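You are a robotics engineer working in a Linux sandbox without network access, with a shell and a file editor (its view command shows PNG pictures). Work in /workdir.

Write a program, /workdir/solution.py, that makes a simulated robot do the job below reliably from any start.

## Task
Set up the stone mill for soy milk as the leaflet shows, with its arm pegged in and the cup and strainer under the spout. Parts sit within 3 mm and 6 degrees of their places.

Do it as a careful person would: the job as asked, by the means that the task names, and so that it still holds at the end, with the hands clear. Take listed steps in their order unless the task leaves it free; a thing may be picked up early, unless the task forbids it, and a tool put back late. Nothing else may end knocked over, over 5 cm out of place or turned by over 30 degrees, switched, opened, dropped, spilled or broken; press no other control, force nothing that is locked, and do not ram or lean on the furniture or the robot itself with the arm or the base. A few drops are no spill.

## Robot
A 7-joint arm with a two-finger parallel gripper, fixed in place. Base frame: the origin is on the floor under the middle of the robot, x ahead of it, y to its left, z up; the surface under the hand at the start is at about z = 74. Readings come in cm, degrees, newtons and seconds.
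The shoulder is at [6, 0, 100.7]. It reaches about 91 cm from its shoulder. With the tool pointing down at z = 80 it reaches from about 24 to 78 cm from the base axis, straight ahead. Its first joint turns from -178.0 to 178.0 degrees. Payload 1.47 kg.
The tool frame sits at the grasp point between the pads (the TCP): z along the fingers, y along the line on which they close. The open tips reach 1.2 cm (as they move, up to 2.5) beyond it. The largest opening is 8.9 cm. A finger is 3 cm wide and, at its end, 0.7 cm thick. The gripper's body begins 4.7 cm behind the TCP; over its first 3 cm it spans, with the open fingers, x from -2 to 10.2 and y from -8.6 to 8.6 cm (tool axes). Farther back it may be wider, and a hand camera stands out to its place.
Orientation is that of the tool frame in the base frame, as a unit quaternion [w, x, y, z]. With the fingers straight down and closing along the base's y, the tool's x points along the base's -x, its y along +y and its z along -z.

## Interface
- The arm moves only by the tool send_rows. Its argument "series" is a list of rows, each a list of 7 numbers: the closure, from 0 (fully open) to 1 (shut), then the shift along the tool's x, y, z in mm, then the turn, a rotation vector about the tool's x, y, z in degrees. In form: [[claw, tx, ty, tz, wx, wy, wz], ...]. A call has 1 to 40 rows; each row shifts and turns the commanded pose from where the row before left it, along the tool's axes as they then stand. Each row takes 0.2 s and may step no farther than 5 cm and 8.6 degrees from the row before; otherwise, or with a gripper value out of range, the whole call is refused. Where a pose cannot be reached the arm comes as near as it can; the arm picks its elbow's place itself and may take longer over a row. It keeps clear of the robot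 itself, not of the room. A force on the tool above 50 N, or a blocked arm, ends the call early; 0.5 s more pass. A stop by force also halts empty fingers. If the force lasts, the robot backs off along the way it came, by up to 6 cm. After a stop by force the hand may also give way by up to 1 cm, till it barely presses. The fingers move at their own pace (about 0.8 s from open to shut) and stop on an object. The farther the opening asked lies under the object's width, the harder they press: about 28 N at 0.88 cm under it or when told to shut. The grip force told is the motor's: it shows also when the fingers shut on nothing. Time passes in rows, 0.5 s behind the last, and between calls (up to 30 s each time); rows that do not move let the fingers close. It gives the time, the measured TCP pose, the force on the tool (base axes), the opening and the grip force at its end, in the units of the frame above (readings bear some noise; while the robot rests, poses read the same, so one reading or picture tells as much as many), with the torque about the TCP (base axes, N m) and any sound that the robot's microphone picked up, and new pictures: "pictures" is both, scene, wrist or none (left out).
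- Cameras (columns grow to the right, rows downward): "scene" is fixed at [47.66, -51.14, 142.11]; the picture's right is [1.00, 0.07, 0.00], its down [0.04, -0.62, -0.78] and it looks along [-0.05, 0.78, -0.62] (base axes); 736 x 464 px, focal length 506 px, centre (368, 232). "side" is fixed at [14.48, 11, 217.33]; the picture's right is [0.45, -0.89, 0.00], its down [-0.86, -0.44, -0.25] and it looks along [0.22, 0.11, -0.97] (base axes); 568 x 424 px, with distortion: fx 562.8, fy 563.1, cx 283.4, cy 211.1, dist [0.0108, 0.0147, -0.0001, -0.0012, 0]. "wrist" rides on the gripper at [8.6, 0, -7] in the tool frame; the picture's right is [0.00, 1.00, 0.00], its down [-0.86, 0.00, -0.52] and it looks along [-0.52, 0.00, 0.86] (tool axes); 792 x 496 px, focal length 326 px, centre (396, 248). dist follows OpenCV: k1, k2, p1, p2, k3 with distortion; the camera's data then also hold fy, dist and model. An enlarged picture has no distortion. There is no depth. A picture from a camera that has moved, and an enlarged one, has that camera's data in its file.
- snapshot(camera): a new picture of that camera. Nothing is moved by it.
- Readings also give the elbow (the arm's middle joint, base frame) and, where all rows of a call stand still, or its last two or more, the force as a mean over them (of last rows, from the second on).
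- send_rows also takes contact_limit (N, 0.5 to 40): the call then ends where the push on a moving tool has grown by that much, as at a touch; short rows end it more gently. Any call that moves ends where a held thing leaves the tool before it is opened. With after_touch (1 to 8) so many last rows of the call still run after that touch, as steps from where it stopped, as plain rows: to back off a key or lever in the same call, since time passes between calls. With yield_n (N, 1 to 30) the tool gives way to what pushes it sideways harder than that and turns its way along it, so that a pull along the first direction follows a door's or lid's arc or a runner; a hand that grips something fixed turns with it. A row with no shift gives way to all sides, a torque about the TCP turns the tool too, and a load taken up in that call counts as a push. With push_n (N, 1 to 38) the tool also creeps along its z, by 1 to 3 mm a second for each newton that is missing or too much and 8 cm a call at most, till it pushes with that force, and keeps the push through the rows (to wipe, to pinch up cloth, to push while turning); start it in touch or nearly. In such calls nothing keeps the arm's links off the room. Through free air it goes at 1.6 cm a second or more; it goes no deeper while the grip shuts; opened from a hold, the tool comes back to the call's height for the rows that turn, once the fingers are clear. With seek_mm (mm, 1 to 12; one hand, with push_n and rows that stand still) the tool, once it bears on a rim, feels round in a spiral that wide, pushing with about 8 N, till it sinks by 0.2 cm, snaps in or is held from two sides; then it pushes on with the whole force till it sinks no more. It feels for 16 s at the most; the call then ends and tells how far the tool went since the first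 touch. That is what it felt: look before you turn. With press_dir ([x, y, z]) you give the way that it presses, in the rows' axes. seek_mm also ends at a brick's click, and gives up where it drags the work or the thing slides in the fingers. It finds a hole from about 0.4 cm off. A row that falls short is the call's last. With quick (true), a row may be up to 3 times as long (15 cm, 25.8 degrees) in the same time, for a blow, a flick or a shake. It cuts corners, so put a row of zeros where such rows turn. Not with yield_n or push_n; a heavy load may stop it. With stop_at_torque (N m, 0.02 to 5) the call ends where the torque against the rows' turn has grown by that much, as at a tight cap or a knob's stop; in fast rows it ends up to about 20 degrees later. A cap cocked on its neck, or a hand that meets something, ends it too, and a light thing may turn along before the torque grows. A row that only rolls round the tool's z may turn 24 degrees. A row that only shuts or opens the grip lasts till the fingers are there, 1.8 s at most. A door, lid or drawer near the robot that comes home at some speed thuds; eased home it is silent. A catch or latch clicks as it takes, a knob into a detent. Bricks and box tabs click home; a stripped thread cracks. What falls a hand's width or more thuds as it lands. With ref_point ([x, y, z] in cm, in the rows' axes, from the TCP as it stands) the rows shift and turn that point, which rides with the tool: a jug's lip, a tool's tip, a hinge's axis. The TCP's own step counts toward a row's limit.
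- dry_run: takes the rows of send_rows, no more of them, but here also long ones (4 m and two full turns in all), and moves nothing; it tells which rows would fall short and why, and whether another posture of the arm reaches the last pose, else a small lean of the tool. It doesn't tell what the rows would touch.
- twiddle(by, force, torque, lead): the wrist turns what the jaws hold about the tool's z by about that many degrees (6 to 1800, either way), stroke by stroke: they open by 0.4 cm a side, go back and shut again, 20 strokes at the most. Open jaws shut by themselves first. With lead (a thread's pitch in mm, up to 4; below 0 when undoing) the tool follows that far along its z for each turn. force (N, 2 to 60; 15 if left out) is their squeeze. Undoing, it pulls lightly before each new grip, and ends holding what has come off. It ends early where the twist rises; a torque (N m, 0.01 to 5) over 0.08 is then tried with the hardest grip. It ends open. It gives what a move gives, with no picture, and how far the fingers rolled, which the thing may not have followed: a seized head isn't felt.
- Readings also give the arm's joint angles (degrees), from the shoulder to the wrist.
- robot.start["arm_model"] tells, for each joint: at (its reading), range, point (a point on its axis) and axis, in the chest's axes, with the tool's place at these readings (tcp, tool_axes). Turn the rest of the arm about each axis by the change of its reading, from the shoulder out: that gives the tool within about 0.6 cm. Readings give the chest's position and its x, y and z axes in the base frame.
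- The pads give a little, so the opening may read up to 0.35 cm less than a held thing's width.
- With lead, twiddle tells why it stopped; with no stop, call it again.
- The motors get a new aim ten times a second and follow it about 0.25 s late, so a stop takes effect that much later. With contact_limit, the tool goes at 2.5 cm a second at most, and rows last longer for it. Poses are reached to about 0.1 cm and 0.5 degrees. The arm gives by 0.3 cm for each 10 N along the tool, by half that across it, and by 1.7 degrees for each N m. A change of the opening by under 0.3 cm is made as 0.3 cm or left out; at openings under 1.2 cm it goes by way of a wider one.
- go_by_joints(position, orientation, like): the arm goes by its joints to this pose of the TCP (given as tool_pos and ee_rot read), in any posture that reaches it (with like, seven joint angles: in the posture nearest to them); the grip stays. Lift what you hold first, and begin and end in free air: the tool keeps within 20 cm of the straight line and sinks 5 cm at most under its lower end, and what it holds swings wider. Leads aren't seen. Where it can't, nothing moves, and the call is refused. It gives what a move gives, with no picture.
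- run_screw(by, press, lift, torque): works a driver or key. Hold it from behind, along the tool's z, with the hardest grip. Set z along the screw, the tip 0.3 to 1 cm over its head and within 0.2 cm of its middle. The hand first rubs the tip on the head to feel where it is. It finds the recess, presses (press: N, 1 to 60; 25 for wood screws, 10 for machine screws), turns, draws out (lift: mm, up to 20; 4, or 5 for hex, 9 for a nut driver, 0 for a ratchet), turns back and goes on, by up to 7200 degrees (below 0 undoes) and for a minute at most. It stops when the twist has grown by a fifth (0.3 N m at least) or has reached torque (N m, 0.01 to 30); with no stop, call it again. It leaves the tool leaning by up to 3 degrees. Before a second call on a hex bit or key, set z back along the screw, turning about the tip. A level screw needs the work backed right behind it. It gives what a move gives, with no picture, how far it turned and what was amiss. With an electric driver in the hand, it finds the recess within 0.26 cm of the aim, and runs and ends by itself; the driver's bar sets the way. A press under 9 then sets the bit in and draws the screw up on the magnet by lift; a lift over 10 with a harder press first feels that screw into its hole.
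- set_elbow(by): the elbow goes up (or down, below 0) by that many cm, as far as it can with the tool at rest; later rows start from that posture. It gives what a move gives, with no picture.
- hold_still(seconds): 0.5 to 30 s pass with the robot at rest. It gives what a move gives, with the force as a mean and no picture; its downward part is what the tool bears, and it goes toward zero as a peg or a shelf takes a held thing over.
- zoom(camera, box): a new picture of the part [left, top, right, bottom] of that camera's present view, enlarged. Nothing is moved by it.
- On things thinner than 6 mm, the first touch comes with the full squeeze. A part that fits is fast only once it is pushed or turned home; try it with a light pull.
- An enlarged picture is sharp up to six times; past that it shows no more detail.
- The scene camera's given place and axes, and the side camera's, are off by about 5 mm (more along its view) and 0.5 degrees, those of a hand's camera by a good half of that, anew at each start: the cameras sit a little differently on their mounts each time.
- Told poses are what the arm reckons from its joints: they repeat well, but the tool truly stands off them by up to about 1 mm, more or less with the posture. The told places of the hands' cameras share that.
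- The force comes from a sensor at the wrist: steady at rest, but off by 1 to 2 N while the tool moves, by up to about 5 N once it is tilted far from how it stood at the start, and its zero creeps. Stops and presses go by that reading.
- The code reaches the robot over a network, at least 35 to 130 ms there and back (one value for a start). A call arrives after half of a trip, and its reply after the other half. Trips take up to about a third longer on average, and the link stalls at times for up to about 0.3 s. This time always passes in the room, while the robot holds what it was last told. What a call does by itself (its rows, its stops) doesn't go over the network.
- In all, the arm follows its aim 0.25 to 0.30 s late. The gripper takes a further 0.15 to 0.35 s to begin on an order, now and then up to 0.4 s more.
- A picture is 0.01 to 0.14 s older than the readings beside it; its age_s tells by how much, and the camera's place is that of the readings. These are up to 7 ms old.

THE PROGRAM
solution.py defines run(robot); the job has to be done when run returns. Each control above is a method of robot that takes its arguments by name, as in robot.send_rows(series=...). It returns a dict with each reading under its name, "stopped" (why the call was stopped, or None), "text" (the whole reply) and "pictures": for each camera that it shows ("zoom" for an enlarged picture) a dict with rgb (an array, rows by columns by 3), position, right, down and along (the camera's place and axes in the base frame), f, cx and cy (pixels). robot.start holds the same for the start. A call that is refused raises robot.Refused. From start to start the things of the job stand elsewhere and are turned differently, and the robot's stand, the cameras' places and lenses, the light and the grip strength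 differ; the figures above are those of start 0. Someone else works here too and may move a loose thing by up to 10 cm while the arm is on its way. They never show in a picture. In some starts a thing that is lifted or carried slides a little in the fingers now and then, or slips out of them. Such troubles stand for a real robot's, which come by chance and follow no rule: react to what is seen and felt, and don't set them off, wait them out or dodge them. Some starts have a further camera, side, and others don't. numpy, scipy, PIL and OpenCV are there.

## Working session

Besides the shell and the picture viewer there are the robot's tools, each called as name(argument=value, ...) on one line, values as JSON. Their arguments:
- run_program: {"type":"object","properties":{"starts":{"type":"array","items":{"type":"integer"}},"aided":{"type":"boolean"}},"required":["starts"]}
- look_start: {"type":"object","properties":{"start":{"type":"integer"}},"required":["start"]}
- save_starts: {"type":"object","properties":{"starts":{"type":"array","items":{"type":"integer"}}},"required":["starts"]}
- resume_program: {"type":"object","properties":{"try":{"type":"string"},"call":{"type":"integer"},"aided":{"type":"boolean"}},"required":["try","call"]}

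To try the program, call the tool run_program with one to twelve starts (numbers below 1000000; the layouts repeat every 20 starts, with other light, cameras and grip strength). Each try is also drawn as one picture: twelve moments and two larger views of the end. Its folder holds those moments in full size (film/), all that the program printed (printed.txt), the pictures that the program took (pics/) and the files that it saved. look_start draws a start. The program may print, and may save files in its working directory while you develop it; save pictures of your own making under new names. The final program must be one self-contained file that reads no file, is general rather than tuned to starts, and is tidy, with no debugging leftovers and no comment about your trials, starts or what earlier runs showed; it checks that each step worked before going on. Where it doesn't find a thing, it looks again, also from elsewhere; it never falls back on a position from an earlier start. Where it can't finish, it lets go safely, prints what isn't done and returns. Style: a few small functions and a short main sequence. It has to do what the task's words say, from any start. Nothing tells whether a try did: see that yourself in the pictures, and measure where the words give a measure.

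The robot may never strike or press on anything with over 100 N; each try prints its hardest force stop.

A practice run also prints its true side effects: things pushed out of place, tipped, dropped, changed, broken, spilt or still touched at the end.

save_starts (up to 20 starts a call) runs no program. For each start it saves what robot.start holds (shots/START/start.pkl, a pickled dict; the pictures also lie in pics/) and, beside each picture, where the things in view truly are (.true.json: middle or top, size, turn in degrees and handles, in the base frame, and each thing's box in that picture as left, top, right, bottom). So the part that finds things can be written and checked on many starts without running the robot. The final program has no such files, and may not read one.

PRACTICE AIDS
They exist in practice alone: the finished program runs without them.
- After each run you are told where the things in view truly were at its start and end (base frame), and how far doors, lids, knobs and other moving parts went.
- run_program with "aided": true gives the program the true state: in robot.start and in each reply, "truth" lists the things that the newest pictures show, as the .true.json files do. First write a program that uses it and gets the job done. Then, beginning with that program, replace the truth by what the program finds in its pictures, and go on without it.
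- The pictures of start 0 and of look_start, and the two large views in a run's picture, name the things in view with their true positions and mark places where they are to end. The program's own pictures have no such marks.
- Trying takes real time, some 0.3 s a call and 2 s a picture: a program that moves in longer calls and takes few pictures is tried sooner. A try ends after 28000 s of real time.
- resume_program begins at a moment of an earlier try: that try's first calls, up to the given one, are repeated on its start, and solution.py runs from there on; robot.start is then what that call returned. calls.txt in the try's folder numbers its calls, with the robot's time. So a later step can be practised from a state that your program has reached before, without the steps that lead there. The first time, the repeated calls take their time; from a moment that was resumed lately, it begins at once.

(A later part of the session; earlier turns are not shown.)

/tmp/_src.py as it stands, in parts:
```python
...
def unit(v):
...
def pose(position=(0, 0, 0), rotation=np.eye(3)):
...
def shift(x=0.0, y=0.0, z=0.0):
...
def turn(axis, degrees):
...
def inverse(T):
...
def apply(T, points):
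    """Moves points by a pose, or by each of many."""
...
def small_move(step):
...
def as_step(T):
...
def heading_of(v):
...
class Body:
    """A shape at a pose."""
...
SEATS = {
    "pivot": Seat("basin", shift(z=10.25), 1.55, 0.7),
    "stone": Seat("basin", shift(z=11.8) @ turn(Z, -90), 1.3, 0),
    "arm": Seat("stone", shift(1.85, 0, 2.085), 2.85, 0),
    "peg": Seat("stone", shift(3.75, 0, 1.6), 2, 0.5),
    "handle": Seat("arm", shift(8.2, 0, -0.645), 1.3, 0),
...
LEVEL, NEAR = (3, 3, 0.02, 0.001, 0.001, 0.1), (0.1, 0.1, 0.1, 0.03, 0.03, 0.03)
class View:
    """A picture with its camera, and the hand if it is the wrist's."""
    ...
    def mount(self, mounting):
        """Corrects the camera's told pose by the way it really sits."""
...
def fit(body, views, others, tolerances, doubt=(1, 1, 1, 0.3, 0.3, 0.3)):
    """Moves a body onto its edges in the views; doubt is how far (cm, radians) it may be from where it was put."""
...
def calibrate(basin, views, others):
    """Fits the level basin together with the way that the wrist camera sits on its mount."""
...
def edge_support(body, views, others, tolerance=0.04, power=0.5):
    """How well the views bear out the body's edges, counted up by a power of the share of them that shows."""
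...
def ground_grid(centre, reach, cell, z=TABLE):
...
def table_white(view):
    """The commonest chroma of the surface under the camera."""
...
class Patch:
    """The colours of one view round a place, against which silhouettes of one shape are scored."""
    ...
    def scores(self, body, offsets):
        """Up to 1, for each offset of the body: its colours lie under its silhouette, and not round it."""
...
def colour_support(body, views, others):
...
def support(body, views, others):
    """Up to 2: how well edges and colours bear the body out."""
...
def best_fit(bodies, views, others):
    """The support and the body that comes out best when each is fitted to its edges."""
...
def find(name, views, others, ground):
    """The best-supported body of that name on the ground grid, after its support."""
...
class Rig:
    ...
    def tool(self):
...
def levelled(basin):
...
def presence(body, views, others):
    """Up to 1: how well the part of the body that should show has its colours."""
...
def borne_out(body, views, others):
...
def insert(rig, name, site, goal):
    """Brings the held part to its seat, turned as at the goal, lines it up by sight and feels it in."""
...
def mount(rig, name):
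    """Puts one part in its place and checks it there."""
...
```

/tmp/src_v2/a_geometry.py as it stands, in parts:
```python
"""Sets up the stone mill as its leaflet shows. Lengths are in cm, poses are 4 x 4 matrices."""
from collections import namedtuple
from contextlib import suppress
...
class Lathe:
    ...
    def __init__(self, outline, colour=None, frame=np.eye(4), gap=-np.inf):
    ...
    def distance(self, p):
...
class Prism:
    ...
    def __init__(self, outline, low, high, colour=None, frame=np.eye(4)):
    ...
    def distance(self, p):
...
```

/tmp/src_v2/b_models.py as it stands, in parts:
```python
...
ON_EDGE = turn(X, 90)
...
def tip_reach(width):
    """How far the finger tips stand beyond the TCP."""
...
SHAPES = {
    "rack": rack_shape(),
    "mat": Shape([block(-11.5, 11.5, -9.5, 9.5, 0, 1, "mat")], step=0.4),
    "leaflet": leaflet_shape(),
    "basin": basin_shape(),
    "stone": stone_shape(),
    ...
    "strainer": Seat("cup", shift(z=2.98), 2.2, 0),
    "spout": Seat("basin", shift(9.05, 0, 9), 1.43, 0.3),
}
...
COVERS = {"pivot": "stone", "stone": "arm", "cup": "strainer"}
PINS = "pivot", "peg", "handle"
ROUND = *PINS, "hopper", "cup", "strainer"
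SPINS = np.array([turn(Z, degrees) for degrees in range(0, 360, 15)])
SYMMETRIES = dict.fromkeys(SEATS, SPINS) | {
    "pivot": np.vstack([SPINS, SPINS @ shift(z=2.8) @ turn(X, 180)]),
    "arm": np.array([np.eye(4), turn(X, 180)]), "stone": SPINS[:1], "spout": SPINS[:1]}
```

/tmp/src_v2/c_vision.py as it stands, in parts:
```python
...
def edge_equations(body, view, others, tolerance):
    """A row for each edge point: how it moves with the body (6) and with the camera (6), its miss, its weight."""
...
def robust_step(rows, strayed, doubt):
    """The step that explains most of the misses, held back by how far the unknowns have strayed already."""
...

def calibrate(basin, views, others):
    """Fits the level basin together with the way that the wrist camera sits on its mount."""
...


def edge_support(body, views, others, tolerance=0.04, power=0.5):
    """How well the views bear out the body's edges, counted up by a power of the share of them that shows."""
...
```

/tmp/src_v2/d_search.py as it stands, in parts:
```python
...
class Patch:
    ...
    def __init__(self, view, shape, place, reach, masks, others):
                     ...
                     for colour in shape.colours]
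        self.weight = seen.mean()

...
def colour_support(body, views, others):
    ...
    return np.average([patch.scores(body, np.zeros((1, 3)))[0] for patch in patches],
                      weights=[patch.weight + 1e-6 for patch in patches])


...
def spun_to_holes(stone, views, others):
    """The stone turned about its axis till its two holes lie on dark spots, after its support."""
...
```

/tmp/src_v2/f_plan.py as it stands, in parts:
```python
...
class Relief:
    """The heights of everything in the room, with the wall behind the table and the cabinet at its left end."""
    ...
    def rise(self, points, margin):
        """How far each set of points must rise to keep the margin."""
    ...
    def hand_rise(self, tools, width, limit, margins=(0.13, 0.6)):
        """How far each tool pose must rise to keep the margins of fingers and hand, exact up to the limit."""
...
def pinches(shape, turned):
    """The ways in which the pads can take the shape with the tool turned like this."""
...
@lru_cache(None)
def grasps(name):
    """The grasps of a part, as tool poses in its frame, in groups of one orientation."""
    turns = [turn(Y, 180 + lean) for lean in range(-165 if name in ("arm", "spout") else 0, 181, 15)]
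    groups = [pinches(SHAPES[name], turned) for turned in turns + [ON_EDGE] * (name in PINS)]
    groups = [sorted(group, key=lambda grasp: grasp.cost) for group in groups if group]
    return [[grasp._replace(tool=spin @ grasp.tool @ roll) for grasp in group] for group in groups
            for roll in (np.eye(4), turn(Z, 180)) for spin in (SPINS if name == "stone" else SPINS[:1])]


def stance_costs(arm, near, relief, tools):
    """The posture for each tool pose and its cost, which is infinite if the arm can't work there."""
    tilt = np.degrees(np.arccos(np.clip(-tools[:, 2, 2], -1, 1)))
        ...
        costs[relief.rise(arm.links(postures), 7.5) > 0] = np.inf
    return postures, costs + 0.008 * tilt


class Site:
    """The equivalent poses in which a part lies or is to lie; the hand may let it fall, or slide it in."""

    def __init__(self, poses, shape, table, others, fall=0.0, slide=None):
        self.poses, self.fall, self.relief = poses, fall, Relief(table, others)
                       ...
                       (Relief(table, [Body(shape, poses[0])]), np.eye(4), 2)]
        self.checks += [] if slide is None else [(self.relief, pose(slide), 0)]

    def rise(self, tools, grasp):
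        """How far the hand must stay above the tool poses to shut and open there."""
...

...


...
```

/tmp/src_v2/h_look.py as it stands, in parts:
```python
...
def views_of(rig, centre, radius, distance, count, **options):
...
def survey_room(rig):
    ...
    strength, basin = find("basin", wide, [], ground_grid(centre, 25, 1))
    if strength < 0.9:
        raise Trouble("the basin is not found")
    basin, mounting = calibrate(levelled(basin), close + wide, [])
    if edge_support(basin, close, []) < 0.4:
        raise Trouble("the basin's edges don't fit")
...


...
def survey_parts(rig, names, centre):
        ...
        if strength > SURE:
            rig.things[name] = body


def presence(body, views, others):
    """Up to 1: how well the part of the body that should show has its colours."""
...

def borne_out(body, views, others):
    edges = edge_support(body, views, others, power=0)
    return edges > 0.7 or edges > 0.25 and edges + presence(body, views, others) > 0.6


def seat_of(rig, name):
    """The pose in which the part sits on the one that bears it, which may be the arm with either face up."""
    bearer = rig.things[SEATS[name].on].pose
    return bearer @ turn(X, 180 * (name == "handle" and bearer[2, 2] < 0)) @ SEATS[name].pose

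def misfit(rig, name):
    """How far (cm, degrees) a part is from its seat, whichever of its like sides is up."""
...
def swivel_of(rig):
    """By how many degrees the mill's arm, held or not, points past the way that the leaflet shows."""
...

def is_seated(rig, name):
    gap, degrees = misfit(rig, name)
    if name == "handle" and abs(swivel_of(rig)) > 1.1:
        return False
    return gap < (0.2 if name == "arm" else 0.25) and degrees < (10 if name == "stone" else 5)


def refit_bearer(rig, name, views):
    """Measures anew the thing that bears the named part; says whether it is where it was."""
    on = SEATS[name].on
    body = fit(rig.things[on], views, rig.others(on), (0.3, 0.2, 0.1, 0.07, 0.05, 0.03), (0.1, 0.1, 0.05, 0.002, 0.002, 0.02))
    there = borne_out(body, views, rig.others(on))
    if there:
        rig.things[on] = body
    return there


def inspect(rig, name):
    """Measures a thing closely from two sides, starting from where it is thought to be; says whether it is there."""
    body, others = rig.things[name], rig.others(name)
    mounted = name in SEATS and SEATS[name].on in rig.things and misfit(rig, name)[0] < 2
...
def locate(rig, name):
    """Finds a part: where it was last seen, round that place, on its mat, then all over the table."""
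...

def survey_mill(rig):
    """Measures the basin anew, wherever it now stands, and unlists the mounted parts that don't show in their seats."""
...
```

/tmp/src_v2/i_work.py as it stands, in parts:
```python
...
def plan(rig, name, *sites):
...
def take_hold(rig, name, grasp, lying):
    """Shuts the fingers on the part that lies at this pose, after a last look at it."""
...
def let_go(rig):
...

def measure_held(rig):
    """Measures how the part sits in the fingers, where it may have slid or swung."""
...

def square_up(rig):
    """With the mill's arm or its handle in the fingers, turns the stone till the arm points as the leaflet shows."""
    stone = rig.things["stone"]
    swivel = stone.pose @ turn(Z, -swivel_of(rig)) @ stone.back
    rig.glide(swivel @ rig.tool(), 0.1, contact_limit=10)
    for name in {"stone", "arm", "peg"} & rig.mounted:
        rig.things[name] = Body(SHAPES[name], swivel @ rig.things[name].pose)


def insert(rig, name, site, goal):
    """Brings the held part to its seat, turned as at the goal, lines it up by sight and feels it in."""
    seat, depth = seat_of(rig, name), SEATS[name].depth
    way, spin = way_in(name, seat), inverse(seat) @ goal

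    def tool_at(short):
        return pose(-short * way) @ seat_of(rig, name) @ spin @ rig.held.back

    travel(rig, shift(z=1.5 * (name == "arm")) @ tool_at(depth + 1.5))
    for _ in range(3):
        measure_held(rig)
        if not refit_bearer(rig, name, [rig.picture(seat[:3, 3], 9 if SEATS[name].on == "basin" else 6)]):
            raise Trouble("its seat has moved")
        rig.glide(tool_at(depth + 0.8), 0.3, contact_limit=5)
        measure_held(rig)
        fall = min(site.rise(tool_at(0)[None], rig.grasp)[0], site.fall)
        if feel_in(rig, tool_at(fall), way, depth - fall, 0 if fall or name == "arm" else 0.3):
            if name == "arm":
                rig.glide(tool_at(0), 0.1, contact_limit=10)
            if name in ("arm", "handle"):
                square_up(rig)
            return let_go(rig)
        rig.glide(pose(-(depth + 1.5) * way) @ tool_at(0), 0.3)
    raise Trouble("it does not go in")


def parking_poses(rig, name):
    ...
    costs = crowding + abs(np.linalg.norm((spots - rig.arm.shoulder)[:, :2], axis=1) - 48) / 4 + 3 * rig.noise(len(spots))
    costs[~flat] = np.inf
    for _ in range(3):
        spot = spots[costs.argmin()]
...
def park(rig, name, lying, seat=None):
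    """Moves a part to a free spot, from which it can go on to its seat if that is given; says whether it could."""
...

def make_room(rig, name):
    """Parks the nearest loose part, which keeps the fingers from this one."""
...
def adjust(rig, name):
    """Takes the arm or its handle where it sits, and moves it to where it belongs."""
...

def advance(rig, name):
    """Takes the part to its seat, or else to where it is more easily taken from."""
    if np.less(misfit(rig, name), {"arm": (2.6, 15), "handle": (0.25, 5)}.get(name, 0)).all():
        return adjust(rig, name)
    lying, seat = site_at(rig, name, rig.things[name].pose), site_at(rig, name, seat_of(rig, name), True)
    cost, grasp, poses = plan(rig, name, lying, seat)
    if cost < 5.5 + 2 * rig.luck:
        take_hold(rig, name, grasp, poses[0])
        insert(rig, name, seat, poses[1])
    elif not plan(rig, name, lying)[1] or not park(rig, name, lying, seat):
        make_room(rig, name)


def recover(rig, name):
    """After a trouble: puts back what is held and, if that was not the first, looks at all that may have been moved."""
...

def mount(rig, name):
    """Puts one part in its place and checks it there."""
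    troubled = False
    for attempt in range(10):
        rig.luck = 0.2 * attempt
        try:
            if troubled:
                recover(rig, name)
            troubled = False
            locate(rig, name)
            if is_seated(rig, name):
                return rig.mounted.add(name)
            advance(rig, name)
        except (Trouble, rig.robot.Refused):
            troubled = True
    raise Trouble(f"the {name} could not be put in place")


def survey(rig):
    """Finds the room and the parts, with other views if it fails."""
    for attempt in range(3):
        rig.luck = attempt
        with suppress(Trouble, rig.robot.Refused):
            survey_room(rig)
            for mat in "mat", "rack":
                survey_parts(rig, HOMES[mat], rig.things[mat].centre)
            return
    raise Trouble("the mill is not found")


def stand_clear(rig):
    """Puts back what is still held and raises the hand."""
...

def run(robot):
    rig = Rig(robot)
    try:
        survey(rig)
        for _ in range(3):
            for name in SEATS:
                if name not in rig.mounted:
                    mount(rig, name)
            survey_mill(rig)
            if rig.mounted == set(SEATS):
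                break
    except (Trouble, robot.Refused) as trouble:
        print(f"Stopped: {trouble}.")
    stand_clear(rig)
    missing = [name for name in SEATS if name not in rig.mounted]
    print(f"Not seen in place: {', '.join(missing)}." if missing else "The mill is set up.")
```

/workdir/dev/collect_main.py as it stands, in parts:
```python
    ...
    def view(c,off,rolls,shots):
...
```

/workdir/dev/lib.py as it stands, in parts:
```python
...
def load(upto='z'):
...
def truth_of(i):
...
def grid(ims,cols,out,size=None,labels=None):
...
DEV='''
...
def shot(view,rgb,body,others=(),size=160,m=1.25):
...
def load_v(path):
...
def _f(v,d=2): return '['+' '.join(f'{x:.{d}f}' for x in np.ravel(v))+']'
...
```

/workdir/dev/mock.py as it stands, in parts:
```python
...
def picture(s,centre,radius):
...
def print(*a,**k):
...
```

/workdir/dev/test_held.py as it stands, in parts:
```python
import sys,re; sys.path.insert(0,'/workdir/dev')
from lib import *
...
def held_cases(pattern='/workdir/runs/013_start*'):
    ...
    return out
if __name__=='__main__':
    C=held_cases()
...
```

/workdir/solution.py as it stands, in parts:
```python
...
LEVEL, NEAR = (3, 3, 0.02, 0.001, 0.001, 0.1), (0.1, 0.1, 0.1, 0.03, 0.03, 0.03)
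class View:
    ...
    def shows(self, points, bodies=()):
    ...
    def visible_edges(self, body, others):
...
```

```bash
cd /workdir; cat > dev/test_held2.py <<'E'
import sys; sys.path.insert(0,'/workdir/dev')
from test_held import *
def A(first,view,others):
    held=inverse(view.tool)@first.pose
    body = fit(first, [view], others, (0.3, 0.2, 0.15, 0.1, 0.07, 0.05, 0.03), NEAR)
    if edge_support(body, [view], others, power=0) < 0.55:
        slid = [Body(first.shape, view.tool @ shift(x, 0, z) @ turn(Y, degrees) @ held)
                for x, z, degrees in product((-0.6, 0, 0.6), (-0.3, 0.4, 1.1), (-15, 0, 15))]
        strength, rival = best_fit(slid, [view], others)
        if strength > support(body, [view], others) + 0.1:
            body = fit(rival, [view], others, (0.05, 0.03), NEAR)
    return body
def B(first,view,others,thr=.75):
    held=inverse(view.tool)@first.pose
    body = fit(first, [view], others, (0.3, 0.2, 0.15, 0.1, 0.07, 0.05, 0.03), NEAR)
    if edge_support(body, [view], others, power=0) < thr:
        slid = [Body(first.shape, view.tool @ shift(x, 0, z) @ turn(Y, degrees) @ held)
                for x, z, degrees in product((-1.4,-.7, 0,.7, 1.4), (-0.7, 0,.7, 1.4), (-30,-15, 0, 15,30))]
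        slid=[fit(b,[view],others,(.35,.2)) for b in slid]
        slid.sort(key=lambda b:-edge_support(b,[view],others,.1))
        strength, rival = best_fit(slid[:6], [view], others)
        if strength > support(body, [view], others) + 0.05:
            body = fit(rival, [view], others, (0.05, 0.03), NEAR)
    return body
def C_(first,view,others,thr=.75):
    held=inverse(view.tool)@first.pose
    body = fit(first, [view], others, (0.3, 0.2, 0.15, 0.1, 0.07, 0.05, 0.03), NEAR)
    if edge_support(body, [view], others, power=0) < thr:
        patch=Patch(view,first.shape,first.centre,5,[],[])
        offsets=np.outer(np.linspace(-2,2,41),view.camera[:3,1])
        found=[]
        for depth,degrees in product(np.arange(-1.5,1.6,.5),range(-35,36,5)):
            b=Body(first.shape,pose(depth*unit(first.centre-view.eye))@view.tool@turn(Y,degrees)@held)
            s=patch.scores(b,offsets); found.append((s.max(),Body(b.shape,pose(offsets[s.argmax()])@b.pose)))
        found.sort(key=lambda p:-p[0])
        strength, rival = best_fit([b for s,b in found[:12]], [view], others)
        if strength > support(body, [view], others) + 0.05:
            body = fit(rival, [view], others, (0.05, 0.03), NEAR)
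    return body
C=[c for c in held_cases() if c[4]<.3]
rng=np.random.default_rng(1); meths=[globals()[m] for m in sys.argv[1:]]
for n in SEATS:
    cs=[c for c in C if c[1]==n]; cs=[cs[k] for k in np.linspace(0,len(cs)-1,8).astype(int)]
    res={m:[] for m in meths}; T={m:0 for m in meths}
    for k,c in enumerate(cs):
        b,V,O=load_v(c[0]); v=V[0]
        d=rng.uniform(-1,1,3)*(1.1,1.1,18)*(k>0)
        first=Body(b.shape,v.tool@inverse(shift(d[0],0,d[1]+.3*(k>0))@turn(Y,d[2]))@inverse(v.tool)@b.pose)
        for m in meths:
            t=time.time(); r=m(first,v,O); T[m]+=time.time()-t
            e=np.linalg.norm(r.pose[:3,3]-b.pose[:3,3]); res[m].append(f'{e*10:4.1f}{" " if borne_out(r,V,O) else "x"}')
    for m in meths: print(f'{n:9}',m.__name__,*res[m],f'{T[m]/8:.1f}s',flush=True)
E
(python3 dev/test_held2.py A C_ > /tmp/h1.txt 2>&1 &); timeout 570 python3 dev/test_held2.py B; cat /tmp/h1.txt
```

```text
pivot     B 11.3   8.5   9.0   0.4   0.2  10.8   0.1  11.4  3.2s
stone     B  0.1   0.1   0.1   0.1   0.0   0.0   1.6   0.0  5.1s
arm       B  0.0   0.1   0.7   1.6   0.1   1.7   6.4   0.0  3.4s
peg       B  0.1   1.1   0.6   0.5   0.1   1.1   0.9   1.3  2.5s
handle    B  0.1   6.9   0.5   0.8   0.7   1.1   1.0   0.3  3.6s
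hopper    B  0.0   1.9  10.6   0.7   0.9   0.7   0.2   0.0  4.2s
cup       B  0.2   0.2   0.6   0.0   3.5   0.0   0.1   0.0  3.5s
strainer  B  0.2   0.3   0.1   0.1   0.1   0.0   0.1   0.0  3.5s
spout     B  0.1   0.5   1.7   0.1   0.1   0.0   0.0   0.2  3.5s
pivot     A  0.1   8.4   8.4  13.2   0.7   6.1   5.1   4.6  0.7s
pivot     C_ 11.3   9.0   9.3   0.8   1.8  11.1  13.3  11.4  1.3s
stone     A  0.1   0.1   0.1   0.1   0.0   0.0   0.1   8.4x 3.6s
stone     C_  0.1   6.8   0.1   0.1   0.0   0.0   1.7   5.7x 2.3s
arm       A  0.0   0.1   0.7   1.6   0.1   0.9   6.4   0.1  4.0s
arm       C_  0.0   0.0   0.7   1.6   0.1   1.6   6.2   6.4  2.1s
peg       A  0.1   5.9   0.6   0.6   0.1   1.4   3.0   1.3  1.7s
peg       C_  0.1   1.2   0.6   1.4  22.7   0.1   7.5   2.0  1.4s
handle    A  0.1   1.6   8.6   2.8   5.7   1.3   2.7   5.6  2.3s
handle    C_  0.1   3.1   3.8   0.4   0.5   0.9   0.7   0.5  1.9s
hopper    A  0.0   1.9   5.2   0.7   0.2   0.6   0.2   0.0  2.5s
hopper    C_  0.0   0.0   0.0   0.7   0.9   0.7   0.0   0.1  1.6s
cup       A  0.2   0.2   5.6   5.6   5.6   0.0   0.1   0.0  3.0s
cup       C_  0.2   6.1x  2.7  15.5   5.0  26.4   2.6   8.5  1.5s
```

```bash
cd /workdir; cat > /tmp/p3.py <<'E'
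import sys; sys.path.insert(0,'/workdir/dev')
from test_held import *
src=open('/workdir/dev/test_held2.py').read(); exec(src[src.index('def A('):src.index('C=[c for')])
C=[c for c in held_cases() if c[4]<.3]
ims=[];lab=[]
for n,ks in (('pivot',(0,2,7)),('arm',(6,)),('handle',(1,)),('hopper',(2,))):
    cs=[c for c in C if c[1]==n]; cs=[cs[k] for k in np.linspace(0,len(cs)-1,8).astype(int)]
    for k in ks:
        b,V,O=load_v(cs[k][0]); v=V[0]; r=B(b,v,O,1)
        for x in b,r:
            ims.append(shot(v,v.rgb,x,O,300,1.2)); lab.append(f'{edge_support(x,V,O,power=0):.2f} {edge_support(x,V,O):.2f} c{colour_support(x,V,O):.2f} p{presence(x,V,O):.2f}')
        print(cs[k][0],_f(apply(inverse(v.tool),b.centre)),_f(apply(inverse(v.tool),r.centre)))
grid(ims,4,'/tmp/o.png',labels=lab)
E
python3 /tmp/p3.py; tail -4 /tmp/h1.txt
```

```text
cup       A  0.2   0.2   5.6   5.6   5.6   0.0   0.1   0.0  3.0s
cup       C_  0.2   6.1x  2.7  15.5   5.0  26.4   2.6   8.5  1.5s
strainer  A  0.2   0.3   0.1   0.2   0.1   0.0   0.1   0.0  2.9s
strainer  C_  0.2   0.3   0.1   0.1   0.1   0.0   0.1   0.0  1.5sTraceback (most recent call last):
  File "/tmp/p3.py", line 12, in <module>
    print(cs[k][0],_f(apply(inverse(v.tool),b.centre)),_f(apply(inverse(v.tool),r.centre)))
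                   ^^
NameError: name '_f' is not defined
```

View /tmp/o.png

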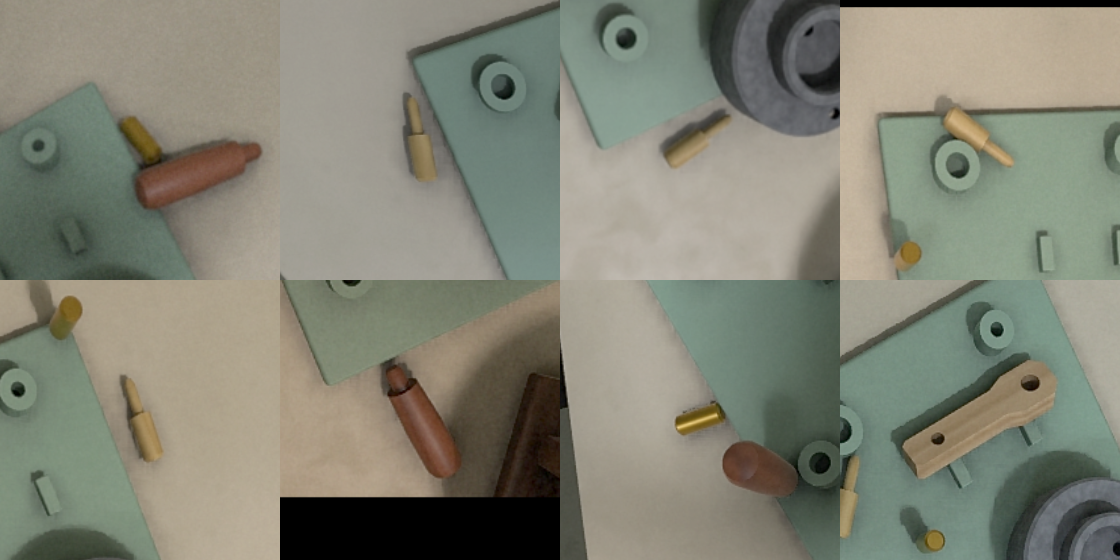

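```bash
cd /workdir; sed -i 's/^from test_held import \*/from test_held import *\nfrom test_held import _f/' /tmp/p3.py; python3 /tmp/p3.py
```

```text
/workdir/runs/013_start0/v069_pivot.pkl [-0.87 0.11 2.49] [-1.40 0.07 3.11]
/workdir/runs/013_start1/v069_pivot.pkl [-0.42 0.00 2.56] [-0.41 -0.00 2.55]
/workdir/runs/013_start17/v069_pivot.pkl [-0.78 0.02 2.50] [-1.45 0.03 3.15]
/workdir/runs/013_start13/v487_arm.pkl [-0.89 -0.07 2.92] [-0.84 -0.04 2.67]
/workdir/runs/013_start0/v279_handle.pkl [0.10 0.08 1.97] [0.09 0.08 1.97]
/workdir/runs/013_start0/v326_hopper.pkl [-0.27 0.06 2.08] [-0.27 0.06 2.08]
```

View /tmp/o.png

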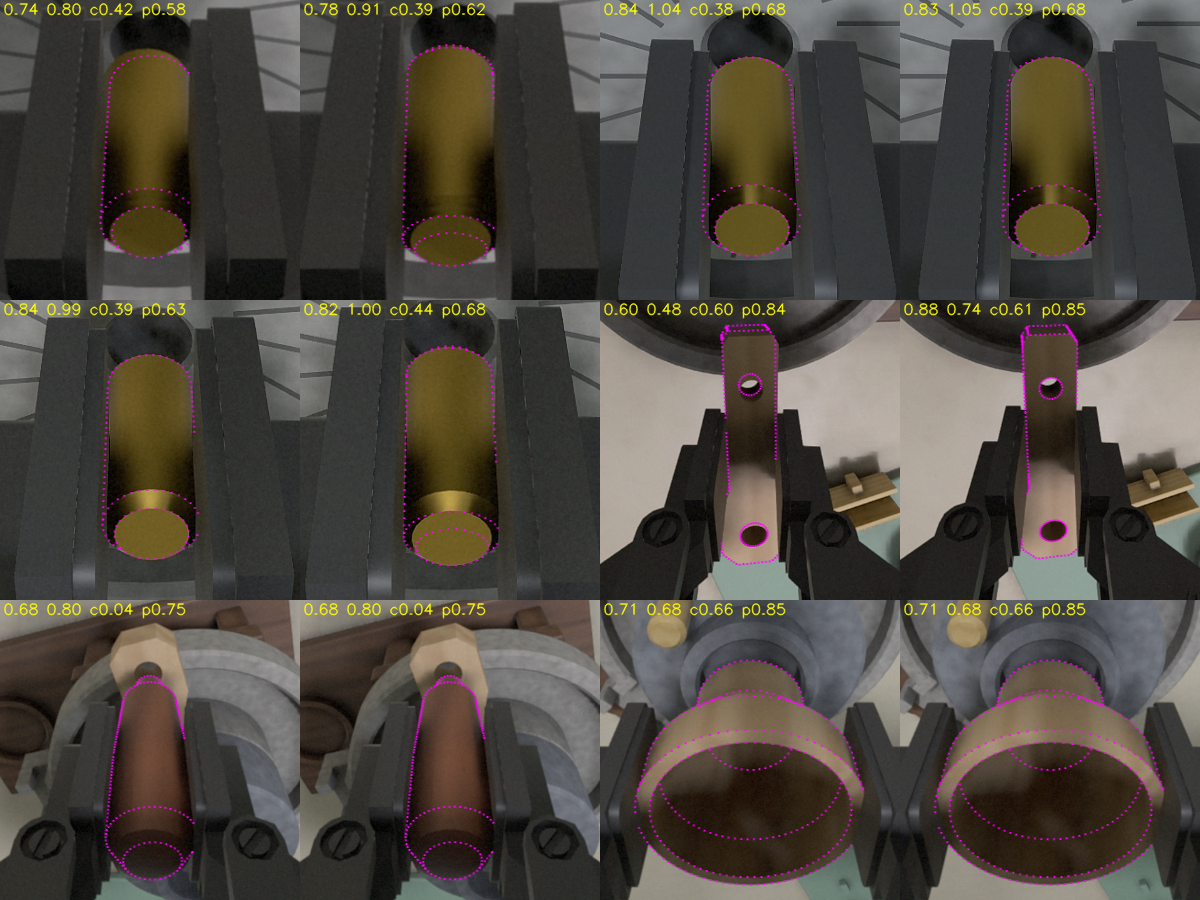

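```bash
cd /workdir; cat dev/test_room.py | head -40; ls runs/013_start13/pics | head -20; head -30 runs/013_start13/calls.txt; head -8 runs/013_start13/log.txt
```

```text
import sys; sys.path.insert(0,'/workdir/dev')
from lib import *
exec(load()); exec(DEV)
ims=[]
for i in map(int,sys.argv[2:]):
    o,tr=survey_of(i); cal,W=pickle.load(open(f'dev/gt{i}.pkl','rb')); W={n:Body(SHAPES[n],T) for n,T in W.items()}; s=start_of(i)
    vs=[View(z,cal,8.87) for t,z,r in o if t=='full']; ov=[View(z,cal,8.87) for t,z,r in o if t=='over']; ov=min(ov,key=lambda v:np.linalg.norm(v.eye-W['basin'].centre))
    wh=table_white(ov)
    for v in vs+[ov]: v.white=wh
    t1=time.time(); V=vs+[ov]; B=W['basin']
    Tb,F=find_furniture(B,V,Arm(s).shoulder)
    tt=truth_of(i)
    print(i,[round(edge_support(b,V,[B],.15),2) for b in F.values()],apply(inverse(Tb),[Arm(s).shoulder,B.centre,F['leaflet'].pose[:3,3],F['rack'].centre,F['mat'].centre])[:,:2].round().astype(int).tolist(),[round(heading_of((inverse(Tb)@b.pose)[:3,0])) for b in F.values()],[np.linalg.norm((F[a].centre-tt[b]['centre'])[:2]).round(1) for a,b in(('rack','left'),('mat','right')) if b in tt],round(time.time()-t1,1))
    pickle.dump((Tb,{n:b.pose for n,b in F.items()},wh),open(f'dev/room{i}.pkl','wb'))
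    rgb=[z['rgb'] for t,z,r in o if t=='over' and np.allclose(z['position'],ov.told[:3,3])][0]
    ims.append(overlay(ov,rgb,[Body(Shape([block(-62,62,-40,40,-.1,0)],step=.5),Tb),*F.values()]))
grid(ims,4,sys.argv[1],size=(400,250))
000_scene.json
000_scene.png
000_side.json
000_side.png
000_wrist.json
000_wrist.png
003_zoom.json
003_zoom.png
007_zoom.json
007_zoom.png
009_zoom.json
009_zoom.png
017_zoom.json
017_zoom.png
019_zoom.json
019_zoom.png
024_zoom.json
024_zoom.png
026_zoom.json
026_zoom.png
1 3.9 s go_by_joints
2 5.0 s hold_still
3 5.0 s zoom
4 6.6 s go_by_joints
5 7.7 s hold_still
6 7.7 s zoom
7 8.8 s hold_still
8 8.9 s zoom
9 10.8 s go_by_joints
10 12.3 s go_by_joints
11 13.9 s go_by_joints
12 15.5 s go_by_joints
13 16.6 s hold_still
14 16.6 s zoom
15 17.7 s hold_still
16 17.8 s zoom
17 19.7 s go_by_joints
18 21.4 s go_by_joints
19 22.5 s hold_still
20 22.6 s zoom
21 23.6 s hold_still
22 23.7 s zoom
23 32.4 s go_by_joints
24 33.5 s hold_still
25 33.5 s zoom
26 36.3 s go_by_joints
27 37.9 s go_by_joints
28 39.0 s hold_still
29 39.0 s zoom
30 40.1 s hold_still
    0 c0 survey_room
    2 c0  find basin 1.21 [44.6 44.3 79.9]
   40 c22  find basin 0.86 [45.2 44.5 80.4]
   40 c22  TROUBLE the basin is not found
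   40 c22 survey_room
   47 c22  find basin 1.21 [44.6 44.3 79.9]
   86 c45  find basin 1.05 [44.4 45.0 79.8]
   96 c45 mounting [3.8 0.1 -0.6]mm[-0.2 -0.0 -0.0] basin [40.73 42.61 74.01]
```

```bash
cd /workdir; cat runs/013_start13/pics/003_zoom.json | head -c 600; echo; cat > dev/test_basin.py <<'E'
import sys,re; sys.path.insert(0,'/workdir/dev')
from lib import *
exec(load('z')); exec(DEV)
def views_in(run,first=0):
    fs=sorted(glob.glob(f'/workdir/runs/{run}/pics/*_zoom.png'))[first:first+7]; V=[]
    for f in fs:
        j=json.load(open(f[:-3]+'json')); j=j.get('camera',j) if isinstance(j.get('camera'),dict) else j
        j['rgb']=np.array(Image.open(f))[...,:3]; v=View(j,width=8.87); v.rgb=j['rgb']; V.append(v)
    wh=table_white(V[0])
    for v in V: v.white=wh
    return V[1::2],V[0::2]
if __name__=='__main__':
  for run,first in [('013_start13',7),('013_start13',0)]+[(f'013_start{i}',0) for i in (0,1,2,10,17)]:
    close,wide=views_in(run,first); i=int(run.split('start')[1]); t=truth_of(i)['basin']
    s,b=find('basin',wide,[],ground_grid(t['centre'],25,1)); b=levelled(b); out=[]
    for d in 0,-3,3:
        for v in close+wide: v.mount(np.eye(4))
        t0=time.time(); c,m=calibrate(Body(b.shape,b.pose@turn(Z,d)),close+wide,[])
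        out.append(f'{heading_of(c.pose[:3,0]):.2f} e{edge_support(c,close,[]):.2f} {_f(as_step(m)[:3]*10,1)}')
    print(run,t['yaw'],f's {s:.2f} {heading_of(b.pose[:3,0]):.1f} |',*out,f'{time.time()-t0:.0f}s',flush=True)
E
python3 dev/test_basin.py
```

```text
{"position": [36.37, 44.35, 127.14], "right": [0.6961, 0.7079, 0.1198], "down": [0.6457, -0.6902, 0.3268], "along": [0.3141, -0.1502, -0.9374], "f": 326.4, "cx": 396.0, "cy": 248.0, "age_s": 0.105}
013_start13 25.0 s 1.05 28.7 | 27.49 e0.51 [3.7 0.0 -0.6] 24.51 e0.64 [4.1 0.2 -0.6] 29.88 e0.49 [3.7 0.1 -0.7] 2s
013_start13 25.0 s 0.93 27.5 | 24.61 e0.63 [3.6 0.5 -0.4] 24.59 e0.63 [3.6 0.3 -0.4] 28.45 e0.50 [3.5 0.2 -0.5] 2s
013_start0 77.0 s 1.27 76.9 | 76.84 e0.55 [1.2 1.8 -2.9] 76.84 e0.55 [1.2 1.8 -2.9] 79.12 e0.46 [1.1 2.0 -2.9] 2s
013_start1 -153.0 s 1.19 -152.2 | -153.01 e0.70 [-0.9 0.6 -5.6] -153.01 e0.70 [-0.9 0.6 -5.6] -151.17 e0.58 [-1.0 1.1 -5.7] 2s
013_start2 63.0 s 0.92 59.8 | 62.43 e0.58 [-2.9 -2.0 -5.2] 58.37 e0.46 [-2.5 -1.8 -5.2] 62.43 e0.58 [-2.9 -2.0 -5.2] 2s
013_start10 28.0 s 0.60 29.2 | 28.11 e0.44 [-1.2 2.7 5.8] 28.11 e0.44 [-1.2 2.7 5.8] 30.73 e0.37 [-0.9 2.2 5.5] 2s
013_start17 -104.0 s 1.03 -104.4 | -103.60 e0.70 [-0.7 -1.8 -6.3] -105.51 e0.58 [-0.6 -1.0 -6.3] -103.60 e0.70 [-0.7 -1.8 -6.3] 2s
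```

```bash
cd /workdir; python3 - <<'E'
import re
def sub(f,a,b):
    s=open('src/'+f).read(); assert s.count(a)==1,(f,a,s.count(a)); open('src/'+f,'w').write(s.replace(a,b))
s=open('src/c_vision.py').read()
a=s.index('def calibrate('); b=s.index('def edge_support(')
s=s[:a]+s[b:]+'''

def best_heading(body, views, others):
    """The body turned a little about its z, to where its edges are borne out best."""
    turned = [Body(body.shape, body.pose @ turn(Z, degrees)) for degrees in np.arange(-7, 7.1, 0.7)]
    return max(turned, key=lambda rival: edge_support(rival, views, others, 0.1))


def calibrate(basin, views):
    """Fits the level basin together with the way that the wrist camera sits on its mount."""
    first, mounting = basin, np.eye(4)
    doubt = (9, 9, 0.03, 1e-3, 1e-3, 9, 0.4, 0.4, 0.4, 0.01, 0.01, 0.01)
    for tolerances in np.geomspace(0.6, 0.08, 9), np.geomspace(0.2, 0.04, 9):
        basin = best_heading(basin, views, [])
        for tolerance in tolerances:
            rows = np.vstack([edge_equations(basin, view, [], tolerance) for view in views])
            step = robust_step(rows, np.r_[as_step(first.back @ basin.pose), as_step(mounting)], doubt)
            basin, mounting = Body(basin.shape, basin.pose @ small_move(step[:6])), mounting @ small_move(step[6:])
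            for view in views:
                view.mount(mounting)
    return basin, mounting
'''
open('src/c_vision.py','w').write(s)
sub('h_look.py','calibrate(levelled(basin), close + wide, [])','calibrate(levelled(basin), close + wide)')
E
sed -i 's/close+wide,\[\])$/close+wide)/; s/for d in 0,-3,3/for d in 0,-4,4/' dev/test_basin.py; python3 dev/test_basin.py
```

```text
013_start13 25.0 s 1.05 28.7 | 24.51 e0.64 [4.1 0.2 -0.6] 24.51 e0.64 [4.1 0.2 -0.6] 24.51 e0.64 [4.1 0.2 -0.6] 8s
013_start13 25.0 s 0.93 27.5 | 24.59 e0.63 [3.6 0.3 -0.4] 24.59 e0.63 [3.6 0.3 -0.4] 24.59 e0.63 [3.6 0.3 -0.4] 8s
013_start0 77.0 s 1.27 76.9 | 76.84 e0.55 [1.2 1.8 -2.9] 76.84 e0.55 [1.2 1.9 -2.9] 76.84 e0.55 [1.2 1.8 -2.9] 8s
013_start1 -153.0 s 1.19 -152.2 | -153.01 e0.70 [-0.9 0.6 -5.6] -153.01 e0.70 [-0.9 0.6 -5.6] -153.01 e0.70 [-0.9 0.6 -5.6] 8s
013_start2 63.0 s 0.92 59.8 | 62.43 e0.58 [-2.9 -2.0 -5.2] 62.43 e0.58 [-2.9 -2.0 -5.2] 62.43 e0.58 [-2.9 -2.0 -5.2] 8s
013_start10 28.0 s 0.60 29.2 | 28.11 e0.44 [-1.2 2.7 5.8] 28.11 e0.44 [-1.2 2.7 5.8] 28.11 e0.44 [-1.2 2.7 5.8] 5s
013_start17 -104.0 s 1.03 -104.4 | -103.60 e0.70 [-0.7 -1.8 -6.3] -103.60 e0.70 [-0.7 -1.8 -6.3] -103.60 e0.70 [-0.7 -1.8 -6.3] 8s
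```

```bash
cd /workdir; cat > dev/ed.py <<'E'
def sub(f,a,b):
    p='/workdir/src/'+f; s=open(p).read(); assert s.count(a)==1,(f,a,s.count(a)); open(p,'w').write(s.replace(a,b))
def put(f,name,text):
    """replace top-level function `name` by text"""
    import re
    p='/workdir/src/'+f; s=open(p).read(); a=s.index(f'\ndef {name}(')+1
    m=re.search(r'\n\n\n(?=\S)',s[a:]); b=a+m.start() if m else len(s.rstrip('\n'))
    open(p,'w').write(s[:a]+text.strip('\n')+s[b:])
E
python3 - <<'E'
import sys; sys.path.insert(0,'/workdir/dev')
from ed import *
sub('a_geometry.py','from collections import namedtuple','from collections import Counter, namedtuple')
sub('b_models.py','shift(9.05, 0, 9), 1.43','shift(9.05, 0, 9.1), 1.33')
sub('d_search.py','self.weight = seen.mean()','self.weight = seen.mean() + 1e-6')
sub('d_search.py','weights=[patch.weight + 1e-6 for patch in patches]','weights=[patch.weight for patch in patches]')

# planning
put('f_plan.py','grasps','''
def grasps(name):
    """The grasps of a part, as tool poses in its frame, in groups of one orientation."""
    leans = [turn(Y, 180 + lean) for lean in range(-165 if name in ("arm", "spout") else 0, 181, 15)]
    edgewise = [ON_EDGE @ lean for lean in leans] if name == "arm" else [ON_EDGE] * (name in PINS)
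    groups = [sorted(pinches(SHAPES[name], turned), key=lambda grasp: grasp.cost) for turned in leans + edgewise]
    groups = [[grasp._replace(tool=spin @ grasp.tool @ roll) for grasp in group] for group in groups if group
              for roll in (np.eye(4), turn(Z, 180)) for spin in (SPINS if name == "stone" else SPINS[:1])]
    # The camera should look towards the end that goes in first, at the part's origin, rather than stand over it.
    return [[grasp._replace(cost=grasp.cost + 0.08 * max(inverse(grasp.tool)[0, 3], 0)) for grasp in group] for group in groups]
''')
sub('f_plan.py','return postures, costs + 0.008 * tilt','return postures, costs + 0.008 * tilt + np.maximum(-tools[:, 2, 0], 0)')
sub('f_plan.py','''def __init__(self, poses, shape, table, others, fall=0.0, slide=None):''','''def __init__(self, poses, shape, table, others, fall=0.0, approach=()):''')
sub('f_plan.py','''self.checks += [] if slide is None else [(self.relief, pose(slide), 0)]''','''self.checks += [(self.relief, offset, 0) for offset in approach]''')
sub('f_plan.py','the hand may let it fall, or slide it in.','the hand may let it fall, or need room to approach.')

# looking
sub('h_look.py','''    if strength < 0.9:
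        raise Trouble("the basin is not found")
    basin, mounting''','''    if strength < 0.5:
        raise Trouble("the basin is not found")
    basin, mounting''')
sub('h_look.py','edge_support(basin, close, []) < 0.4','edge_support(basin, close, []) < 0.35')
put('h_look.py','borne_out','''
def borne_out(body, views, others):
    edges = edge_support(body, views, others, power=0)
    return edges > 0.5 or edges > 0.25 and edges + presence(body, views, others) > 0.6


def in_sight(body, view, others):
    return len(view.visible_edges(body, others)) > 0.08 * len(body.shape.creases)
''')
put('h_look.py','is_seated','''
def is_seated(rig, name):
    gap, degrees = misfit(rig, name)
    if name == "arm" and apply(inverse(seat_of(rig, name)), rig.things[name].pose[:3, 3])[0] > 0.15:
        return False
    if name == "handle" and abs(swivel_of(rig)) > 1.1:
        return False
    return gap < 0.28 and degrees < (10 if name == "stone" else 5)


def follow_arm(rig):
    """An arm with its tip in the stone tells how far that has been turned."""
    stone = rig.things["stone"]
    hole = apply(stone.back @ rig.things["arm"].pose, (1.9, 0, 0))
    if np.hypot(*hole[:2]) < 6.2 and abs(hole[2] - 2.085) < 0.4 and abs(heading_of(hole)) > 3:
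        rig.things["stone"] = Body(stone.shape, stone.pose @ turn(Z, heading_of(hole)))
''')
put('h_look.py','refit_bearer','''
def refit_bearer(rig, name, views):
    """Measures anew the thing that bears the named part; says whether it is where it was, as far as it shows."""
    on = SEATS[name].on
    if not any(in_sight(rig.things[on], view, rig.others(on)) for view in views):
        return True
    doubt = 0.1, 0.1, 0.05, 0.002, 0.002, 0.002 if on == "basin" else 0.02
    body = fit(rig.things[on], views, rig.others(on), (0.3, 0.2, 0.1, 0.07, 0.05, 0.03), doubt)
    there = borne_out(body, views, rig.others(on))
    if there:
        rig.things[on] = body
    return there
''')
sub('h_look.py','''    rig.things[name] = body
    if mounted:''','''    rig.things[name] = body
    if name == "arm" and "stone" in rig.mounted:
        follow_arm(rig)
    if mounted:''')
put('h_look.py','survey_mill','''
def follow_basin(rig, views):
    """Looks whether the basin stands where it did; if not, finds it, and moves what is mounted along with it."""
    old, others = rig.things["basin"], rig.others("basin")
    basin = fit(best_heading(old, views, others), views, others, (0.3, 0.2, 0.1, 0.07, 0.05), LEVEL)
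    if not borne_out(basin, views, others):
        strength, basin = find("basin", views, [], ground_grid(old.centre, 20, 1))
        if strength < 0.6:
            raise Trouble("the basin is not found")
        basin = fit(levelled(basin), views, [], (0.5, 0.3, 0.2, 0.1), LEVEL)
        basin = fit(best_heading(basin, views, []), views, [], (0.2, 0.1, 0.07, 0.05), LEVEL)
    if (abs(as_step(old.back @ basin.pose)) > (0.2, 0.2, 1, 1, 1, 0.01)).any():
        for name in "basin", *rig.mounted:
            rig.things[name] = Body(SHAPES[name], basin.pose @ old.back @ rig.things[name].pose)


def survey_mill(rig):
    """Looks over the mill, and unlists the mounted parts that don't show in their seats."""
    views = views_of(rig, rig.things["basin"].centre, 24, 42, 3)
    follow_basin(rig, views)
    for name in [name for name in SEATS if name in rig.mounted and COVERS.get(name) not in rig.mounted]:
        others = rig.others(name)
        body = fit(rig.things[name], views, others, (0.3, 0.2, 0.1, 0.07, 0.05), NEAR)
        rig.things[name] = spun_to_holes(body, views, others)[1] if name == "stone" else body
        if not (borne_out(rig.things[name], views, others) and is_seated(rig, name)):
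            rig.mounted.remove(name)
''')

# handling
put('i_work.py','way_in','''
def nosing(inside, lift=0.0, pitch=0.0):
    """The mill's arm in the frame of its seat, with its tip so far inside the socket, raised, and nose up."""
    return shift(SEATS["arm"].depth - inside, 0, lift) @ turn(Y, pitch)
''')
put('i_work.py','site_at','''
def site_at(rig, name, T, seated=False, ignoring=()):
    """The site of a part at a pose, or at its seat."""
    if name in ROUND and abs(T[2, 2]) < 0.999:
        T = T @ turn(Z, heading_of(T[2, :3]))
    approach = [T @ nosing(0, -0.2, 10) @ inverse(T)] if seated and name == "arm" else []
    return Site(T @ SYMMETRIES[name], SHAPES[name], rig.table, rig.others(name, *ignoring), SEATS[name].fall * seated, approach)
''')
put('i_work.py','measure_held','''
def slid_pose(body, view, others):
    """The best-supported of the poses to which a part may have slid or swung between the pads, after its support."""
    held = inverse(view.tool) @ body.pose
    slid = [fit(Body(body.shape, view.tool @ shift(x, 0, z) @ turn(Y, degrees) @ held), [view], others, (0.35, 0.2))
            for x, z, degrees in product((-1.4, -0.7, 0, 0.7, 1.4), (-0.7, 0, 0.7, 1.4), range(-30, 31, 15))]
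    return best_fit(sorted(slid, key=lambda rival: -edge_support(rival, [view], others, 0.1))[:6], [view], others)


def measure_held(rig):
    """Measures how the part sits in the fingers."""
    view = rig.picture(apply(rig.tool(), rig.held.centre), rig.held.shape.radius + 1.5)
    first, others = view.hand.pop(), rig.others()
    if not in_sight(first, view, others):
        return
    body = fit(first, [view], others, (0.3, 0.2, 0.15, 0.1, 0.07, 0.05, 0.03), NEAR)
    if edge_support(body, [view], others, power=0) < 0.7:
        strength, rival = slid_pose(first, view, others)
        if strength > support(body, [view], others) + 0.04 + 0.08 * np.linalg.norm(rival.centre - body.centre):
            body = fit(rival, [view], others, (0.05, 0.03), NEAR)
    if not borne_out(body, [view], others):
        raise Trouble("it has slipped")
    rig.held = Body(body.shape, inverse(view.tool) @ body.pose)
''')
put('i_work.py','feel_in','''
def lower_in(rig, goal, depth, slack):
    """Lowers the tool to the goal, feeling round for the hole if the part meets its rim; says whether it got in."""
    for short in 0.5, 0.2:
        rig.glide(shift(z=depth + short) @ goal, 0.1, contact_limit=5)
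    rig.glide(shift(z=-slack) @ goal, 0.1, contact_limit=4)
    if rig.tool()[2, 3] > goal[2, 3] + 0.25:
        rig.send([np.zeros(6)] * 3, push_n=8, seek_mm=3, press_dir=(-rig.tool()[2, :3]).tolist())
    return rig.tool()[2, 3] < goal[2, 3] + 0.3


def slide_in(rig, seat, tool_at):
    """Noses the arm into its socket, lowers it onto the floor, levels it and slides it home; says whether it got in."""
    def tip():
        """How far inside the socket, and how high, the tip is."""
        x, _, z = apply(inverse(seat) @ rig.tool(), rig.held.pose[:3, 3])
        return SEATS["arm"].depth - x, z

    rig.glide(tool_at(nosing(-0.3, 0.3, 10)), 0.1, contact_limit=5)
    rig.glide(tool_at(nosing(0.3, 0.3, 10)), 0.04, contact_limit=2.5)
    rig.glide(tool_at(nosing(tip()[0], -0.2, 10)), 0.04, contact_limit=2.5)
    floor = tip()[1] - 0.06
    for inside, pitch, pace in (0.4, 5, 0.05), (0.8, 0, 0.05), (2.2, 0, 0.1):
        if not rig.glide(tool_at(nosing(inside, floor, pitch)), pace, contact_limit=5) and tip()[0] < inside - 0.15:
            return False
    for _ in range(2):
        rig.glide(tool_at(np.eye(4)), 0.1, contact_limit=8)
    return tip()[0] > SEATS["arm"].depth - 0.3
''')
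put('i_work.py','square_up','''
def square_up(rig):
    """With the mill's arm or its handle in the fingers, turns the stone till the arm points as the leaflet shows."""
    stone = rig.things["stone"]
    swivel = stone.pose @ turn(Z, -swivel_of(rig)) @ stone.back
    rig.glide(swivel @ rig.tool(), 0.1, contact_limit=10)
    for name in {"stone", "arm", "peg"} & rig.mounted:
        rig.things[name] = Body(SHAPES[name], swivel @ rig.things[name].pose)
''')
put('i_work.py','insert','''
def insert(rig, name, site, goal):
    """Brings the held part to its seat, turned as at the goal, lines it up by sight and feels it in."""
    def tool_at(offset):
        return seat_of(rig, name) @ offset @ spin @ rig.held.back

    spin, depth = inverse(seat_of(rig, name)) @ goal, SEATS[name].depth
    far, near = (nosing(-gap, 0.3 + gap / 2, 10) if name == "arm" else shift(z=depth + gap) for gap in (1.5, 0.8))
    travel(rig, tool_at(far))
    for _ in range(3):
        measure_held(rig)
        if not refit_bearer(rig, name, [rig.picture(goal[:3, 3], 9 if SEATS[name].on == "basin" else 6)]):
            raise Trouble("its seat has moved")
        rig.glide(tool_at(near), 0.3, contact_limit=5)
        measure_held(rig)
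        fall = min(site.rise(tool_at(np.eye(4))[None], rig.grasp)[0], site.fall)
        if (slide_in(rig, seat_of(rig, name), tool_at) if name == "arm" else
                lower_in(rig, tool_at(shift(z=fall)), depth - fall, 0 if fall else 0.3)):
            if name in ("arm", "handle"):
                square_up(rig)
            return let_go(rig)
        rig.glide(pose((depth + 0.5) * seat_of(rig, name)[:3, 0 if name == "arm" else 2]) @ rig.tool(), 0.3)
        rig.glide(tool_at(far), 0.3)
    raise Trouble("it does not go in")
''')
sub('i_work.py','''    costs[~flat] = np.inf
''','''    costs[~flat | (np.linalg.norm(spots - rig.things[name].centre, axis=1) < 7)] = np.inf
''')
put('i_work.py','make_room','''
def drag(rig, name):
    """Presses the shut fingers on the part and draws it to where it has more room; says whether there was a way."""
    body, relief = rig.things[name], Relief(rig.table, rig.others(name))
    skin = body.skin()[:, :3]
    top = skin[(skin[:, 2] - 0.2 * np.linalg.norm((skin - body.centre)[:, :2], axis=1)).argmax()]
    tools = pose(top) @ SPINS @ turn(X, 180) @ shift(-0.8, 0, -tip_reach(0))
    costs = stance_costs(rig.arm, rig.posture(), relief, tools)[1] + 2 * rig.noise(len(tools))
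    for length in 0.5, 2, 4:
        drawn = skin + length * tools[:, None, :3, 0]
        costs += 3 * np.clip(relief.top(drawn, 0.45) - skin[:, 2].min(), 0, 2).mean(1)
        costs[relief.hand_rise(tools @ shift(x=length - 0.5), 0, 0.1) > 0.1] = np.inf
    if np.isfinite(costs.min()):
        rig.grip(0)
        travel(rig, shift(z=1.5) @ tools[costs.argmin()])
        rig.glide(shift(z=-0.3) @ tools[costs.argmin()], 0.08, contact_limit=2)
        rig.glide(rig.tool() @ shift(x=4), 0.2, push_n=4)
        rig.glide(shift(z=2) @ rig.tool(), 0.2)
    return np.isfinite(costs.min())


def make_room(rig, name):
    """Drags a part that the fingers can't get at into the open, or parks the loose part that is in their way."""
    body = rig.things[name]
    loose = [other for other in list(SEATS)[list(SEATS).index(name) + 1:] if other in rig.things]
    alone, crowded = (plan(rig, name, site_at(rig, name, body.pose, ignoring=gone))[1] for gone in (loose, ()))
    if (crowded or not alone) and drag(rig, name):
        return
    for other in sorted(loose, key=lambda key: rig.things[key].distance(body.skin()[:, :3], 30).min())[:2]:
        locate(rig, other)
        if park(rig, other, site_at(rig, other, rig.things[other].pose)):
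            return
    raise Trouble("the fingers can't get at it")
''')
put('i_work.py','advance','''
def advance(rig, name):
    """Takes the part to its seat, or else to where it is more easily taken from."""
    if np.less(misfit(rig, name), {"arm": (2.6, 15), "handle": (0.28, 5)}.get(name, 0)).all():
        return adjust(rig, name)
    lying, seat = site_at(rig, name, rig.things[name].pose), site_at(rig, name, seat_of(rig, name), True)
    cost, grasp, poses = plan(rig, name, lying, seat)
    if cost > 6 + 2 * rig.luck and plan(rig, name, lying)[1] and park(rig, name, lying, seat):
        return
    if not grasp:
        return make_room(rig, name)
    take_hold(rig, name, grasp, poses[0])
    insert(rig, name, seat, poses[1])
''')
put('i_work.py','mount','''
def mount(rig, name):
    """Looks for the part, and lists it as mounted if it is in its seat; else moves it on."""
    locate(rig, name)
    if is_seated(rig, name):
        rig.mounted.add(name)
    else:
        advance(rig, name)


def missing(rig):
    return [name for name in SEATS if name not in rig.mounted]


def assemble(rig):
    """Works on the first part that is missing, till none is."""
    goes, step = Counter(), mount
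    while missing(rig):
        name = missing(rig)[0]
        rig.luck = 0.12 * goes[name]
        goes[name] += 1
        if goes[name] > 18:
            raise Trouble(f"the {name} could not be put in place")
        try:
            step(rig, name)
            step = mount
        except (Trouble, rig.robot.Refused):
            step = recover
''')
put('i_work.py','run','''
def run(robot):
    rig = Rig(robot)
    try:
        survey(rig)
        for _ in range(3):
            assemble(rig)
            survey_mill(rig)
            if not missing(rig):
                break
    except (Trouble, robot.Refused) as trouble:
        print(f"Stopped: {trouble}.")
    stand_clear(rig)
    print(f"Not seen in place: {', '.join(missing(rig))}." if missing(rig) else "The mill is set up.")
''')
E
python3 dev/build.py; grep -n "way_in\|feel_in" solution.py dev/trace.py dev/mock.py
```

```text
1685 lines
```

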